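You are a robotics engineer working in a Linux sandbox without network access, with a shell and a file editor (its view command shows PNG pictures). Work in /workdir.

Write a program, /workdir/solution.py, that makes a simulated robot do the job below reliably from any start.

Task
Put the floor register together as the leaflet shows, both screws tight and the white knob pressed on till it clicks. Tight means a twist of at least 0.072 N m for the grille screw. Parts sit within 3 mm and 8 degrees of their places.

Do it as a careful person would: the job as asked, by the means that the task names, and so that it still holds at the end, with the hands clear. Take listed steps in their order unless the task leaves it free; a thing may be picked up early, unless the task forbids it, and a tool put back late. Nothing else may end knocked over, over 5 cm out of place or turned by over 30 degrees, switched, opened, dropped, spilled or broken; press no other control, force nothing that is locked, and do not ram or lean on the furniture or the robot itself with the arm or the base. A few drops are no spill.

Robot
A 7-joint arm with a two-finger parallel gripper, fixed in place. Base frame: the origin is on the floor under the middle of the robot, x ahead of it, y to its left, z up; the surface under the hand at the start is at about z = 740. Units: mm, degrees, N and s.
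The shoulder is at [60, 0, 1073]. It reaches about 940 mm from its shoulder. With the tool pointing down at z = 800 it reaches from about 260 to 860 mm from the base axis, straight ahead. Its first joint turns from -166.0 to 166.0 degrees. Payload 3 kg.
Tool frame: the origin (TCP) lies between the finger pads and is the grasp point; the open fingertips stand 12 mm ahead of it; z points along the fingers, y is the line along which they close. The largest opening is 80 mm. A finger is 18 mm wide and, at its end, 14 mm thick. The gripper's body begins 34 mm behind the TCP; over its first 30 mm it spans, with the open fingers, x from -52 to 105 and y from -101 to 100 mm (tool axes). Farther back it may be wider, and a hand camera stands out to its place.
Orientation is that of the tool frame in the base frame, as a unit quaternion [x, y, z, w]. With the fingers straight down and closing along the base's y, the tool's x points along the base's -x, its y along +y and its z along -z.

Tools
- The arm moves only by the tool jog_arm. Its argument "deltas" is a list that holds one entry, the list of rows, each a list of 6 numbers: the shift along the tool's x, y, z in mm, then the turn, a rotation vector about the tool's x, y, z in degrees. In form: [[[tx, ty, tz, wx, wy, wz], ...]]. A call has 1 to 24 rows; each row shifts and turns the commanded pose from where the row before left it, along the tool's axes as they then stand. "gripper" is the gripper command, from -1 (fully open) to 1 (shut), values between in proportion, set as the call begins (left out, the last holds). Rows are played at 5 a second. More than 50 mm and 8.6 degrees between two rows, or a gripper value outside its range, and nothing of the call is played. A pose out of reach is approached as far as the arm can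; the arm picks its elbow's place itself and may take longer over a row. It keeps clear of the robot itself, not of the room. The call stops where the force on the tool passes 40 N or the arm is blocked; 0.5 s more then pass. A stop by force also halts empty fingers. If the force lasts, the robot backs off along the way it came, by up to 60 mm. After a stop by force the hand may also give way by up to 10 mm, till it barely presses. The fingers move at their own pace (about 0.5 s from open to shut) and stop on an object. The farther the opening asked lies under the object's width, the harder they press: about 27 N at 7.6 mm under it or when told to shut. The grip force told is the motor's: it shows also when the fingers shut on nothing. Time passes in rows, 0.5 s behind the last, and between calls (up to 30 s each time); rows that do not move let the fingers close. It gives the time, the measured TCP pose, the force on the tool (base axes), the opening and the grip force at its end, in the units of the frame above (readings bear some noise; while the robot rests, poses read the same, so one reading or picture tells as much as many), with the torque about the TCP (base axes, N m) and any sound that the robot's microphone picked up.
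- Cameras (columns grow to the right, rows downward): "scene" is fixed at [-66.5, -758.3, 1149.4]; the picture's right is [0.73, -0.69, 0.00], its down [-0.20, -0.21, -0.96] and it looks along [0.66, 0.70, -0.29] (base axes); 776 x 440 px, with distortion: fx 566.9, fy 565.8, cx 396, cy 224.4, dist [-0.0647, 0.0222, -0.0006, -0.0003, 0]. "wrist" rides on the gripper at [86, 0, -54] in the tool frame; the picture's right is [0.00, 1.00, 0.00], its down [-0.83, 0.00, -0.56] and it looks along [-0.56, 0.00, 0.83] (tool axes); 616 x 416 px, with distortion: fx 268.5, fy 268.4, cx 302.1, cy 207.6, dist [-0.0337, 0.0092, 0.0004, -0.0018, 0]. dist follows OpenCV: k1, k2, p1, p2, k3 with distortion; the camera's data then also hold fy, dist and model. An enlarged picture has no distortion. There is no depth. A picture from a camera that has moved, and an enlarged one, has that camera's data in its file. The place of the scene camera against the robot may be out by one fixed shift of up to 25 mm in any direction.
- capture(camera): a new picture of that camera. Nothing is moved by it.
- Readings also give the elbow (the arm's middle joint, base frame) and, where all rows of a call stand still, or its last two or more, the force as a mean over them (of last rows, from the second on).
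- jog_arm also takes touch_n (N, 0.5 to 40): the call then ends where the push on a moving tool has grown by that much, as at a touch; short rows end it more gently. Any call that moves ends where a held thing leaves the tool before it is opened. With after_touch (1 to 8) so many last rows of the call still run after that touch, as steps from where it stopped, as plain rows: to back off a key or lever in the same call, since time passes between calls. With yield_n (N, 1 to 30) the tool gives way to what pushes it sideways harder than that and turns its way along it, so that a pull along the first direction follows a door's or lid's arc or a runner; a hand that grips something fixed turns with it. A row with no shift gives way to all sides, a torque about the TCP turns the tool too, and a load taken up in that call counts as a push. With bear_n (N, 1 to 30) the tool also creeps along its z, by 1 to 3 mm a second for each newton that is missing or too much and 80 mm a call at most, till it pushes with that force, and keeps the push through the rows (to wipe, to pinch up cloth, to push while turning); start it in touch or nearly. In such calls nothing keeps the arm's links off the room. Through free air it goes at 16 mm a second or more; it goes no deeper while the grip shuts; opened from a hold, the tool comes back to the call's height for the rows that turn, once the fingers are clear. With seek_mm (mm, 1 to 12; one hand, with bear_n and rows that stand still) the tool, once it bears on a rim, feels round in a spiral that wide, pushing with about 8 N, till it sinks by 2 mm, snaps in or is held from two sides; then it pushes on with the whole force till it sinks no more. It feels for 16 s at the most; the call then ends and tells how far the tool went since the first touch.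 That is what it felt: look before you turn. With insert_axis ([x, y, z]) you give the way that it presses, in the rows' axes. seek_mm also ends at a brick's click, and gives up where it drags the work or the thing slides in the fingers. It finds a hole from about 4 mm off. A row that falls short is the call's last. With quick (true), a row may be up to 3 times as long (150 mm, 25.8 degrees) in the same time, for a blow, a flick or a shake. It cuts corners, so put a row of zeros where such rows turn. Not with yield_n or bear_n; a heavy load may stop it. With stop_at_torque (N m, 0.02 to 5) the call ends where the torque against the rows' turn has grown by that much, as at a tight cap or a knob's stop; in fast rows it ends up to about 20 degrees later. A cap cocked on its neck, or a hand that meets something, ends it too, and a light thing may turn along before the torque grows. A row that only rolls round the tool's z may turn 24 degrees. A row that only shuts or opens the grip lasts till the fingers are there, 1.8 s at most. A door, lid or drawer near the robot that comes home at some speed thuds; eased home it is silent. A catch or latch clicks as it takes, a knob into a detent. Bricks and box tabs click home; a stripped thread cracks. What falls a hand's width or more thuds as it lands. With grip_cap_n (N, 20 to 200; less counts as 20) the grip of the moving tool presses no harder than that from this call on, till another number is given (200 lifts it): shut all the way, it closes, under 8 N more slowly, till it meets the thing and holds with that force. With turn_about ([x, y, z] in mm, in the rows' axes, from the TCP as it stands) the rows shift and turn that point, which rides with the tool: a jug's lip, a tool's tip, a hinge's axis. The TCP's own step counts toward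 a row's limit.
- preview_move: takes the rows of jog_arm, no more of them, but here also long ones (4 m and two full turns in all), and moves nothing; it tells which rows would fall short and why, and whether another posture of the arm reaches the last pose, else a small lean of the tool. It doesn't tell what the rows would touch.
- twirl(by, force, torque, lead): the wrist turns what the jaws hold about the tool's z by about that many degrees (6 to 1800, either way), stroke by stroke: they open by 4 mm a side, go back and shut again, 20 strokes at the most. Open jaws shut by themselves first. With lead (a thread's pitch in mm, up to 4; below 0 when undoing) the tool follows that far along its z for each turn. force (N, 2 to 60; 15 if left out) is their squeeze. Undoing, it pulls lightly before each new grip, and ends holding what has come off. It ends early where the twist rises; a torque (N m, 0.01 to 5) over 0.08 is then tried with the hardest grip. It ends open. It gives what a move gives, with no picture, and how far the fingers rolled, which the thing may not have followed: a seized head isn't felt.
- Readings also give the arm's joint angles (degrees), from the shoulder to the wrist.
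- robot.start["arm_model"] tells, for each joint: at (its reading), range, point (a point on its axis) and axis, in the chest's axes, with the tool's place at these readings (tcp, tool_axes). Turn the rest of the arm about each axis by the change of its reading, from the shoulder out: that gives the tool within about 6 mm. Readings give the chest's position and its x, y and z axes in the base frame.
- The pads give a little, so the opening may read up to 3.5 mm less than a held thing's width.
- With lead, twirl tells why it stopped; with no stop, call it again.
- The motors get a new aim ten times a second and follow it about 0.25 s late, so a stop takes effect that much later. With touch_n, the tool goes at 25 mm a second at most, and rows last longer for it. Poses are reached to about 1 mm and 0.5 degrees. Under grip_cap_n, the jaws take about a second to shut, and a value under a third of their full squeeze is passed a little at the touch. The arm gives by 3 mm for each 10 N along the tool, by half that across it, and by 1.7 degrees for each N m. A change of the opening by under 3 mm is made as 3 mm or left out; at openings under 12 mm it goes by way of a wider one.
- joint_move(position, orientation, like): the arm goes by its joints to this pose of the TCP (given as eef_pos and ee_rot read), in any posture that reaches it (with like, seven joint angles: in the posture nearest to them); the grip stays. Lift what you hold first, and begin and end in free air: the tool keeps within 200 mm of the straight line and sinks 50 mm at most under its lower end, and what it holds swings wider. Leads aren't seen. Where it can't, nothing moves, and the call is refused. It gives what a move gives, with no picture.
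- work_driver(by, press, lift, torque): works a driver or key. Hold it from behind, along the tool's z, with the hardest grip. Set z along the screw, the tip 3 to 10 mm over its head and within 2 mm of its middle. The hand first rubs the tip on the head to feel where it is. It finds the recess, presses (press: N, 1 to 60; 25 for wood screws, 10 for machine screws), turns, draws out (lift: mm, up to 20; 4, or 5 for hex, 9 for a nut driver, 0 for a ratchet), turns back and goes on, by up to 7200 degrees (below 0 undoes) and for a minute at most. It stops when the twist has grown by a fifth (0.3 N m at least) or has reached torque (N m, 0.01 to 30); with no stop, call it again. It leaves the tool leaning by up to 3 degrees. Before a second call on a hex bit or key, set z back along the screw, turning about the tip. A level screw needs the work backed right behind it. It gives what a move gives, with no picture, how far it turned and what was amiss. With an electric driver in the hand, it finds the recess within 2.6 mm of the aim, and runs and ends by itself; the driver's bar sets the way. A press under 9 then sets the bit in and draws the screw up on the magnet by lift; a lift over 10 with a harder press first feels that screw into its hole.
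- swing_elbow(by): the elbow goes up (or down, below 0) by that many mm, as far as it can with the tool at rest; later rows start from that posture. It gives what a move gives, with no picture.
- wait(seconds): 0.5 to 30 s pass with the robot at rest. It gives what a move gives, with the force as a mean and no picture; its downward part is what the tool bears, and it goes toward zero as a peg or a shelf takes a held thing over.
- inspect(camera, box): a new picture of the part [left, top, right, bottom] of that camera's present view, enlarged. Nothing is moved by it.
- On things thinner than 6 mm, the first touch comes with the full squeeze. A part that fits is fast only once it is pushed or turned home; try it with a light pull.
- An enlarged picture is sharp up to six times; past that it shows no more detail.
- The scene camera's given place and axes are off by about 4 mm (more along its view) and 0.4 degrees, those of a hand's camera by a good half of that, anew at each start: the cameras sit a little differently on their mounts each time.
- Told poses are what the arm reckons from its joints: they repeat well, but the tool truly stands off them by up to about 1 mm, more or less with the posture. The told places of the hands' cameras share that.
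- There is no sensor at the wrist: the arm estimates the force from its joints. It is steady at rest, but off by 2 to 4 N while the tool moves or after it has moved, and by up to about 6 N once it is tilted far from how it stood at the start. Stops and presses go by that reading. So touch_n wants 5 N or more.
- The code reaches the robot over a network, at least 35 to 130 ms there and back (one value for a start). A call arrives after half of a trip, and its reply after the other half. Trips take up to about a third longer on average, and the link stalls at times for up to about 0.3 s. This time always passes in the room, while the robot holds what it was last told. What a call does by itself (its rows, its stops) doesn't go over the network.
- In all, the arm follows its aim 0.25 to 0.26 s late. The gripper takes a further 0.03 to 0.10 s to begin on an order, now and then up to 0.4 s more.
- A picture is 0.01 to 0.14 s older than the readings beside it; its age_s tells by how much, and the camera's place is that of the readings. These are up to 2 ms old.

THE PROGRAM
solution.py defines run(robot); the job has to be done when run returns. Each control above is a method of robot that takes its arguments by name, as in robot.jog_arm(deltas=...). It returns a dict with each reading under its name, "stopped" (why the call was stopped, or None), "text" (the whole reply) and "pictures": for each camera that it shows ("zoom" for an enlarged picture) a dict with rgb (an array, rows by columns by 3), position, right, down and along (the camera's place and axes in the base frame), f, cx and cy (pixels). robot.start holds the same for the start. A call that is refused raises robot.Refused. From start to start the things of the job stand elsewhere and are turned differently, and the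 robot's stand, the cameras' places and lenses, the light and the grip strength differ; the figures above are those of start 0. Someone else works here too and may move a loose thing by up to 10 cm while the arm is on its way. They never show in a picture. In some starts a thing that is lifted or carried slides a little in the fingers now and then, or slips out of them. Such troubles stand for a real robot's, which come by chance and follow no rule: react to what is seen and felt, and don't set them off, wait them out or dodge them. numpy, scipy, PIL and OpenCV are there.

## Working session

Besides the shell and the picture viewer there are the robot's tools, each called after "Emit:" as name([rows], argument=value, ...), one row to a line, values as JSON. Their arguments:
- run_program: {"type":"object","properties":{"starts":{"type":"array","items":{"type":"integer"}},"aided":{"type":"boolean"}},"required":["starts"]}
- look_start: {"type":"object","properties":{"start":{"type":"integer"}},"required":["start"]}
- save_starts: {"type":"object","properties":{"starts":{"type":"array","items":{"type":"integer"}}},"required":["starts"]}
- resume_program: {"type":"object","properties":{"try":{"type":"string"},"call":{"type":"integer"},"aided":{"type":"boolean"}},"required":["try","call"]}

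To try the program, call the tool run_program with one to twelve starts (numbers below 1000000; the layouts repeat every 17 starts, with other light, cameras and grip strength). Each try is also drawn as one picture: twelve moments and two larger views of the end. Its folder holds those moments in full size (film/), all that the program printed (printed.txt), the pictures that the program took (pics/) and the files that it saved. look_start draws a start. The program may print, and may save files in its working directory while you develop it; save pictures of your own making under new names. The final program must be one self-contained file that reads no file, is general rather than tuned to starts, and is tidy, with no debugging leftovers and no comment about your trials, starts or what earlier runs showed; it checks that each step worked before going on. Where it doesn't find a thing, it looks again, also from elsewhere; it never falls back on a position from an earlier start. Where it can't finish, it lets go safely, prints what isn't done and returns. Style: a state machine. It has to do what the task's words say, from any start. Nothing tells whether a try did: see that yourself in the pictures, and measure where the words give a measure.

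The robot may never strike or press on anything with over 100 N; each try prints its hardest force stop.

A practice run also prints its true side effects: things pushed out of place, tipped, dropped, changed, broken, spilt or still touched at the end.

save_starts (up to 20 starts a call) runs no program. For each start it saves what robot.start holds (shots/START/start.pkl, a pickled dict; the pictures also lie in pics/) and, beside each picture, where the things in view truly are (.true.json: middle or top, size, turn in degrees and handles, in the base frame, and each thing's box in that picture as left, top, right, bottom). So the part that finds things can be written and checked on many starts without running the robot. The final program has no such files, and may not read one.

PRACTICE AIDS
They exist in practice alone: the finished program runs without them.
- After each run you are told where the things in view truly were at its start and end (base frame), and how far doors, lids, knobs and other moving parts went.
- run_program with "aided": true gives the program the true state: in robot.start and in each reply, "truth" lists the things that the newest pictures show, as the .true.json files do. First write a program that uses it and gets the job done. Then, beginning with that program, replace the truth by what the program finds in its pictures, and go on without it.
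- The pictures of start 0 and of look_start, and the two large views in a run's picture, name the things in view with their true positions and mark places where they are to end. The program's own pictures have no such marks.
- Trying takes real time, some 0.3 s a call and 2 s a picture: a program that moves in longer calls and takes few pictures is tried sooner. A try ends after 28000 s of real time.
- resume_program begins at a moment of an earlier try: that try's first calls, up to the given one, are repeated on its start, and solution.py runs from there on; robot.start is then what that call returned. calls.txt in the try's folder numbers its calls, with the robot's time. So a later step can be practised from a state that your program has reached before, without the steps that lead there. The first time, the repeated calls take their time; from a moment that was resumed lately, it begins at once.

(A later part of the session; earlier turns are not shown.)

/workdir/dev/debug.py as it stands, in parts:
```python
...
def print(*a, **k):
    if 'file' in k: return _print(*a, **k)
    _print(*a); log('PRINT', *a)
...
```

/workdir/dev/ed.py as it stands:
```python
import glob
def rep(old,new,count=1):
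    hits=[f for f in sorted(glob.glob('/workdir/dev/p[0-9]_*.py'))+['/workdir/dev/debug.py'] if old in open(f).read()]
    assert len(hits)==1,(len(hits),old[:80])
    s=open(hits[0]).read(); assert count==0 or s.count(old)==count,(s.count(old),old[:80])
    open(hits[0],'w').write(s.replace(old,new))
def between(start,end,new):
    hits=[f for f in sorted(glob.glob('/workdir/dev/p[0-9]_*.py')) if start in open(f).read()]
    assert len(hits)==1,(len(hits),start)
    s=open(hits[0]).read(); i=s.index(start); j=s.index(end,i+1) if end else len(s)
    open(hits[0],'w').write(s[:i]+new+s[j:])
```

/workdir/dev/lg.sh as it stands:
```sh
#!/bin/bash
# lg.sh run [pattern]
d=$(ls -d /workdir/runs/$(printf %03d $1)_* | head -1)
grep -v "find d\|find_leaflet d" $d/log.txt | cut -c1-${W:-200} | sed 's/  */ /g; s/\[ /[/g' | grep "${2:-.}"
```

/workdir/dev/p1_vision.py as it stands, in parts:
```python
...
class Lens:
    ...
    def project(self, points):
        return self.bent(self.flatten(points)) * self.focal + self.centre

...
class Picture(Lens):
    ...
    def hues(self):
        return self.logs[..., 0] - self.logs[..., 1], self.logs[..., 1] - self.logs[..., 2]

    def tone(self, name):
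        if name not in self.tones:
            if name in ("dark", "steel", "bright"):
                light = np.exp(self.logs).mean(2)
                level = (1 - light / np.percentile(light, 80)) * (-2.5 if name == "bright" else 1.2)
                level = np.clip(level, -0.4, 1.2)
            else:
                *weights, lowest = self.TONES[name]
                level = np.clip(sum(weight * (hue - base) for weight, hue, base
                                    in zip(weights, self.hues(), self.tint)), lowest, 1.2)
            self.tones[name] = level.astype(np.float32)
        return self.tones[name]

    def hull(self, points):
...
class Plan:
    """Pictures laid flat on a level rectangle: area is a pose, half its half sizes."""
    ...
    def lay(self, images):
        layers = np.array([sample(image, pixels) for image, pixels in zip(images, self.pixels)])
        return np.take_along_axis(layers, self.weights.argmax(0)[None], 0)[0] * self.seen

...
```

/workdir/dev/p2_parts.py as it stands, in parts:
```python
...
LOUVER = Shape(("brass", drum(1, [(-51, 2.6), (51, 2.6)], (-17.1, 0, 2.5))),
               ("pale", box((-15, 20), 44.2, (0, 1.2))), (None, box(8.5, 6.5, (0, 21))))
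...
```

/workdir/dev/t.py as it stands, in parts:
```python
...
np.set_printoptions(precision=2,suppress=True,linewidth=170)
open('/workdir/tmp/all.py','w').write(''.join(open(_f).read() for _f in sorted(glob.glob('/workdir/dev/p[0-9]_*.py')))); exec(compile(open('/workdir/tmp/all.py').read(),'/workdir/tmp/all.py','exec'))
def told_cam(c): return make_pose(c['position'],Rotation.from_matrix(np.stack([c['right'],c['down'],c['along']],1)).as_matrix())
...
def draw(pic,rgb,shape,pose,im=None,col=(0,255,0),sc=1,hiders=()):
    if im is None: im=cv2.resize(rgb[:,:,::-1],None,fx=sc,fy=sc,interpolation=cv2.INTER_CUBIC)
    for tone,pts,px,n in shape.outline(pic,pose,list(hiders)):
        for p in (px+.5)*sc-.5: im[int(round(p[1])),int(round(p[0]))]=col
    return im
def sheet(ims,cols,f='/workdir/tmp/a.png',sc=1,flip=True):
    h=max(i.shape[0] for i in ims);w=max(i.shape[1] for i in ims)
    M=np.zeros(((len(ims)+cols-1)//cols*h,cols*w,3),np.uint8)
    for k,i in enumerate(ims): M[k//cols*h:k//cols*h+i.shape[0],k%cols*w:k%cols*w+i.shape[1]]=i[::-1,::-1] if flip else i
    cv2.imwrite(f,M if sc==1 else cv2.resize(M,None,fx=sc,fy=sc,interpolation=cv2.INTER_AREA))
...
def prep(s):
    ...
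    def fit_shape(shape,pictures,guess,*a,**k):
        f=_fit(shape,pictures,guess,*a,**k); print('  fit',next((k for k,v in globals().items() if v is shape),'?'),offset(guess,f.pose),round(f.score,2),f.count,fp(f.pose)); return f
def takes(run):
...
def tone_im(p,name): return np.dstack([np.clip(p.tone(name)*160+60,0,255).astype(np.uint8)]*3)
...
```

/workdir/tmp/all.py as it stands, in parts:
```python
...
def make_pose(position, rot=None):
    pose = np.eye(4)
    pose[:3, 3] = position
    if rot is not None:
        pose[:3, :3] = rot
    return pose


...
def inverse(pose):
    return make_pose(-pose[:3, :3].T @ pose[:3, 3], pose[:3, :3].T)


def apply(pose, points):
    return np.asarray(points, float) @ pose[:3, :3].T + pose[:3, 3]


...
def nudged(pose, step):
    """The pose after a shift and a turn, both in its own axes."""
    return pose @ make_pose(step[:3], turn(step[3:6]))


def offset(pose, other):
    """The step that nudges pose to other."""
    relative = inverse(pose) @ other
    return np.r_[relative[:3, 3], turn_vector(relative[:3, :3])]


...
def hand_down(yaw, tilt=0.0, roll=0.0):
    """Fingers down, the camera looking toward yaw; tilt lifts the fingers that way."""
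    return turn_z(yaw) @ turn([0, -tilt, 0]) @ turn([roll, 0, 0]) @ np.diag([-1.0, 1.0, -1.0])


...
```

View /workdir/tmp/a.png

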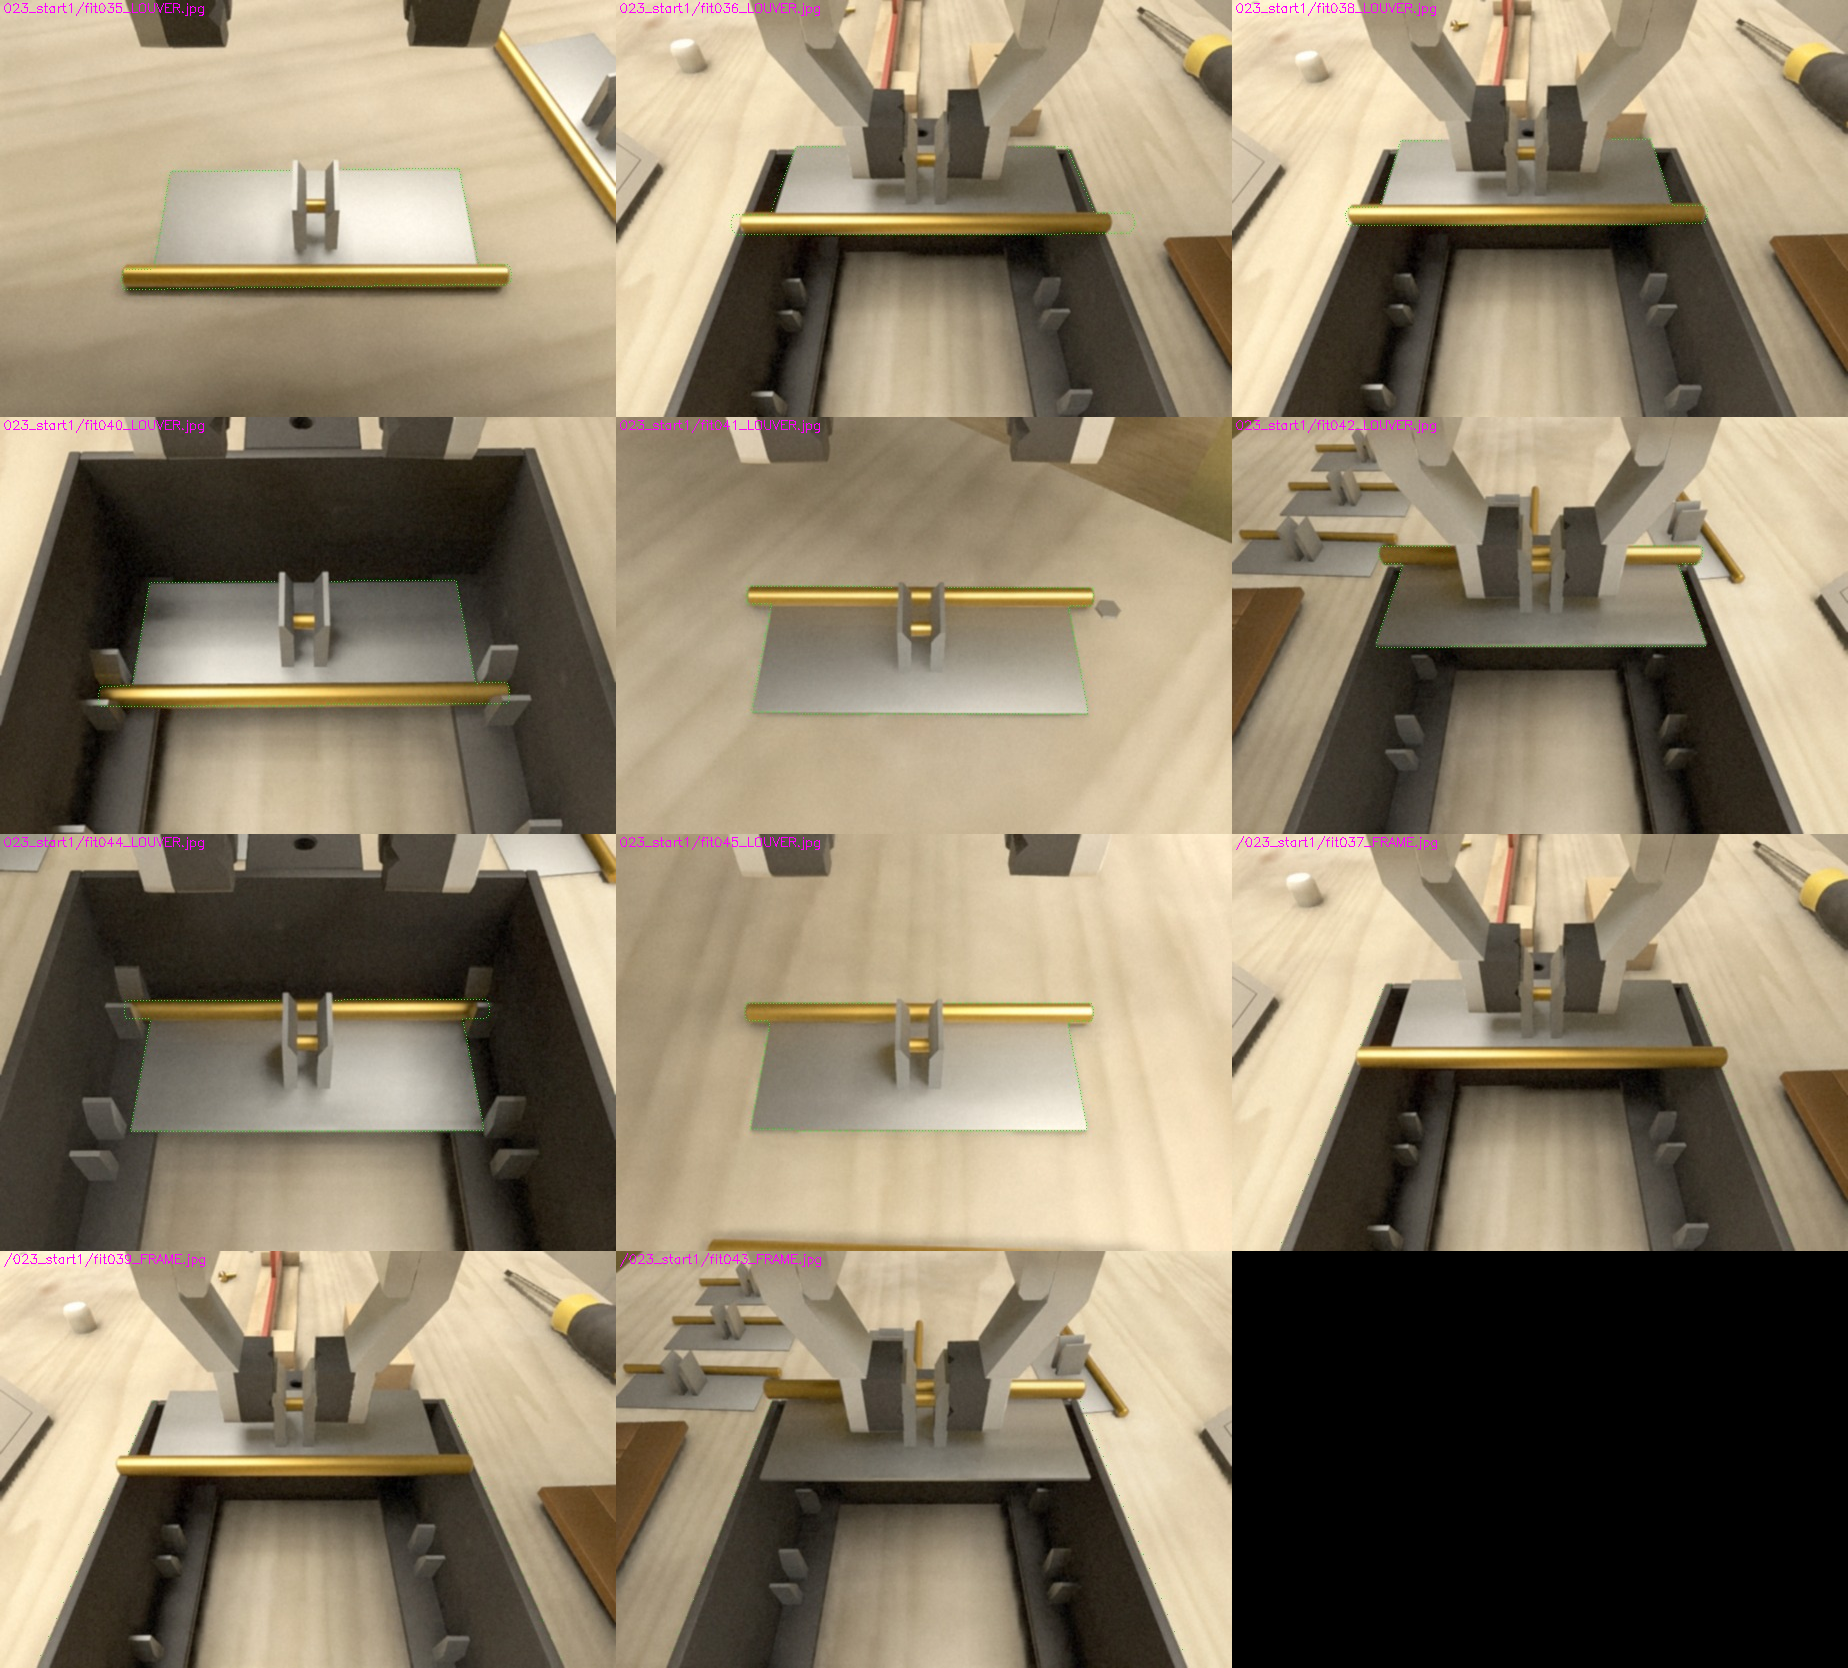

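```bash
cd /workdir && cat > tmp/e.py <<'E'
import sys; sys.path.insert(0,'/workdir/dev')
from ed import *
rep('''                                    in zip(weights, self.hues(), self.tint)), lowest, 1.2)
''','''                                    in zip(weights, self.hues(), self.tint)), lowest, 1.2)
                if name == "pale":
                    level = np.minimum(level, np.maximum(2 * (0.75 - self.tone("dark")), -0.1))
''')
E
python3 tmp/e.py; cat > tmp/l.py <<'E'
exec(open('/workdir/dev/t.py').read())
T=takes(23); ims=[]
for p in T:
    if p.who=='seat_louver':
        side=0 if p.call>70 else 180
        g=p.hand@inverse(make_pose([0,0,18],hand_down(180-side)))
        f=fit_shape(LOUVER,[p],g,(3,.5,3,.3,10,.5),6); print(p.call,offset(g,f.pose),f.score,f.count)
        ims+=[draw(p,tone_im(p,'pale'),LOUVER,f.pose),draw(p,tone_im(p,'brass'),LOUVER,f.pose)]
sheet(ims,2,sc=.8)
E
python3 tmp/l.py; W=900 dev/lg.sh 23 "SURVEY False"; grep "LEAFLET\|KNOB\|BLOCK" runs/023_start1/log.txt | cut -c1-150 | head -12
```

```text
49 [ 1.05  0.49 -3.78  0.14 -1.05 -0.19] 0.645021645021645 231
56 [ 0.51  0.34 -3.94 -0.   -1.32  0.23] 0.6116071428571429 224
78 [-0.68 -0.08 -0.08 -0.1   0.7   0.16] 0.9033613445378151 238
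[19 24s] SURVEY False [('leaflet', 7, 156, -1), ('grille', -22, -189, 2), ('tie bar', 381, 20, 179), ('driver', 264, -223, 6), ('louver', -486, -156, 75), ('louver', -486, 17, 36), ('louver', -382, -143, 1), ('louver', -244, -145, -2), ('louver', -311, -139, -1), ('louver', -265, 94, -83), ('knob', 337, 178, 0)]
[19 24s]   fit#4 LEAFLET find_leaflet d [-26.66  -8.03   0.     0.     0.     1.93] score 0.47 n 144 at [788.82  84.25 740.  ] -89.1
[19 24s]   fit#5 LEAFLET find_leaflet d [-16.19  -9.61   0.     0.     0.    -8.84] score 0.20 n 335 at [612.48 277.46 740.  ] -97.8
[19 24s]   fit#6 LEAFLET find_leaflet d [ 0.78  0.1   0.    0.    0.   -0.57] score 0.88 n 262 at [700.48  44.67 740.  ] -90.6
[19 24s]   fit#7 LEAFLET find_leaflet d [-12.39  -4.02   0.     0.     0.    -0.69] score 0.10 n 268 at [657.28 164.37 740.  ] -75.7
[19 24s]   fit#8 LEAFLET find_leaflet d [-15.85  -1.09   0.     0.     0.    -0.83] score 0.23 n 216 at [755.24  72.86 740.  ] -108.8
[19 24s]   fit#20 KNOB find d [-2.15 -2.64  0.    0.    0.    0.43] score 1.00 n 12 at [ 722.77 -285.4   740.  ] -89.6
[19 24s]   fit#21 KNOB find d [-0.89  2.34  0.    0.    0.    0.06] score 0.24 n 25 at [527.7  293.33 740.  ] -89.9
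[19 24s]   fit#22 KNOB find d [-2.53 -2.41  0.    0.    0.   -0.16] score 0.20 n 25 at [526.95 362.96 740.  ] -90.2
[19 24s]   fit#23 BLOCK find d [-0.65  1.09  0.    0.    0.    3.66] score 0.38 n 113 at [ 488.5  -238.92  740.  ] -86.3
[19 24s]   fit#24 BLOCK find d [-0.06  1.69  0.    0.    0.   -1.46] score 0.03 n 66 at [ 545.1 -251.5  740. ] -91.5
[19 24s]   fit#25 BLOCK find d [1.45 4.25 0.   0.   0.   0.78] score 0.07 n 55 at [ 545.67 -399.01  740.  ] -89.2
[34 51s]   fit#26 LEAFLET find_leaflet d [ -3.99 -17.12   0.     0.     0.     4.96] score 0.35 n 280 at [779.41  -3.96 740.  ] -87.0
```

View /workdir/tmp/a.png

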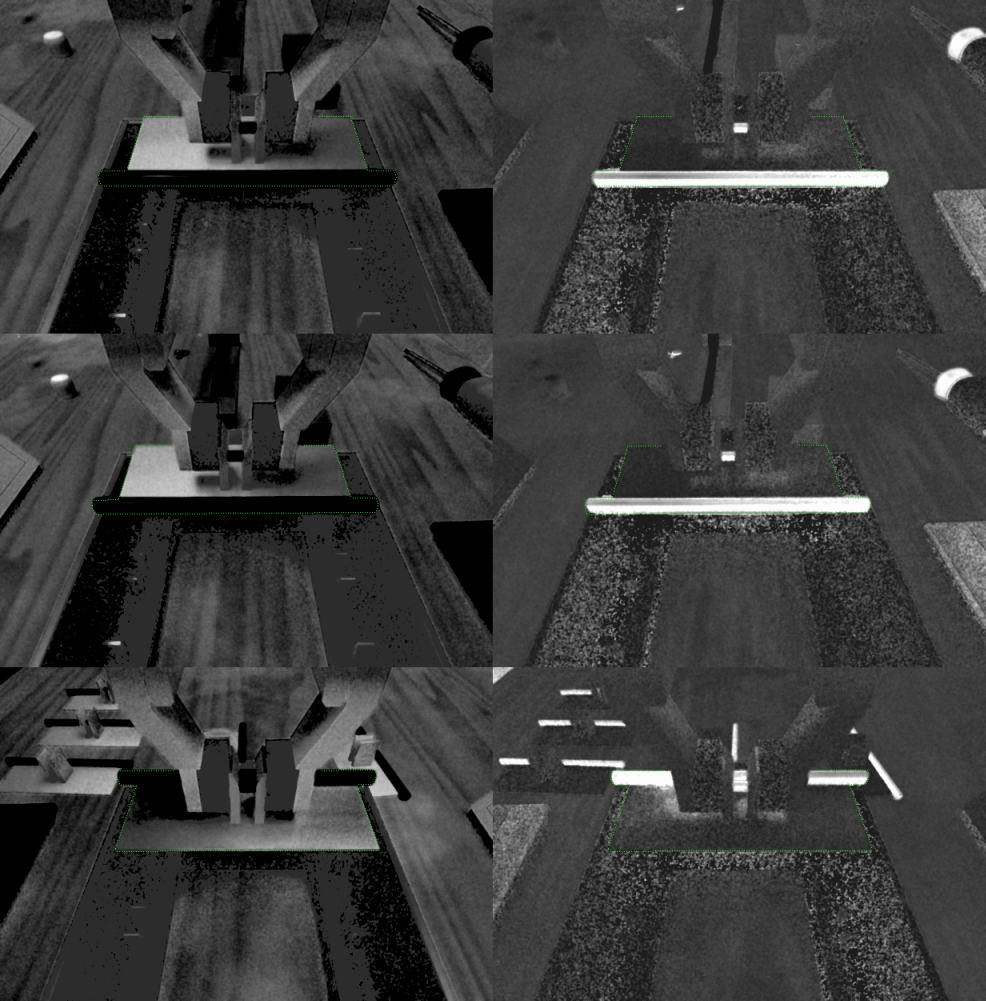

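```bash
cd /workdir && cat > tmp/l.py <<'E'
exec(open('/workdir/dev/t.py').read())
ims=[]
for s in (1,9,11,14):
    d=prep(s); tiles=[l['pic'] for l in d['tag']('tile')]
    if s==1: print([(apply(inverse(d['F']),p.eye).round(),round(p.focal[0])) for p in tiles])
    F=d['F'] if d['F'][:2,1]@d['F'][:2,3]>0 else nudged(d['F'],[0,0,0,0,0,180])
    for T in d['T']('grille screw'):
        c=np.array(T['centre']); print(s,apply(inverse(F),c).round(),T['tilt'],T['foot_top_z'])
        plan=Plan(tiles,make_pose(c,F[:3,:3]),(40,40),.5)
        rgb=np.dstack([plan.lay([np.exp(p.logs[...,k]) for p in tiles]) for k in (2,1,0)]); t=plan.lay([p.tone('brass') for p in tiles])
        row=[np.vstack([np.clip(rgb[::-1],0,255),np.dstack([np.clip(t[::-1]*160+60,0,255)]*3)]).astype(np.uint8)]
        L=[l for l in d['tag']('screw') if np.linalg.norm(l['pic'].project(c)-[308,208])<150]
        for l in L[:3]:
            row.append(np.vstack([cv2.resize(a[::-1,::-1],(238,161),interpolation=cv2.INTER_AREA) for a in (l['shot']['rgb'][:,:,::-1],tone_im(l['pic'],'brass'))]))
        ims.append(np.hstack(row))
sheet(ims,2,flip=False)
E
python3 tmp/l.py
```

```text
[(array([ 401., -130.,  328.]), 526), (array([400.,  61., 328.]), 527), (array([100., 101., 328.]), 529)]
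1 [ 72. -81.   3.] 81 [736.0, 751.0]
1 [445.  71.   3.] 81 [736.0, 750.0]
9 [  88. -147.   11.] 142 [739.0, 762.0]
9 [ 207. -205.    3.] 81 [736.0, 750.0]
11 [  71. -221.   14.] 76 [746.0, 762.0]
11 [ 106. -194.    9.] 39 [737.0, 760.0]
14 [ 140. -212.   13.] 71 [746.0, 761.0]
14 [265.  53.   3.] 81 [736.0, 750.0]
```

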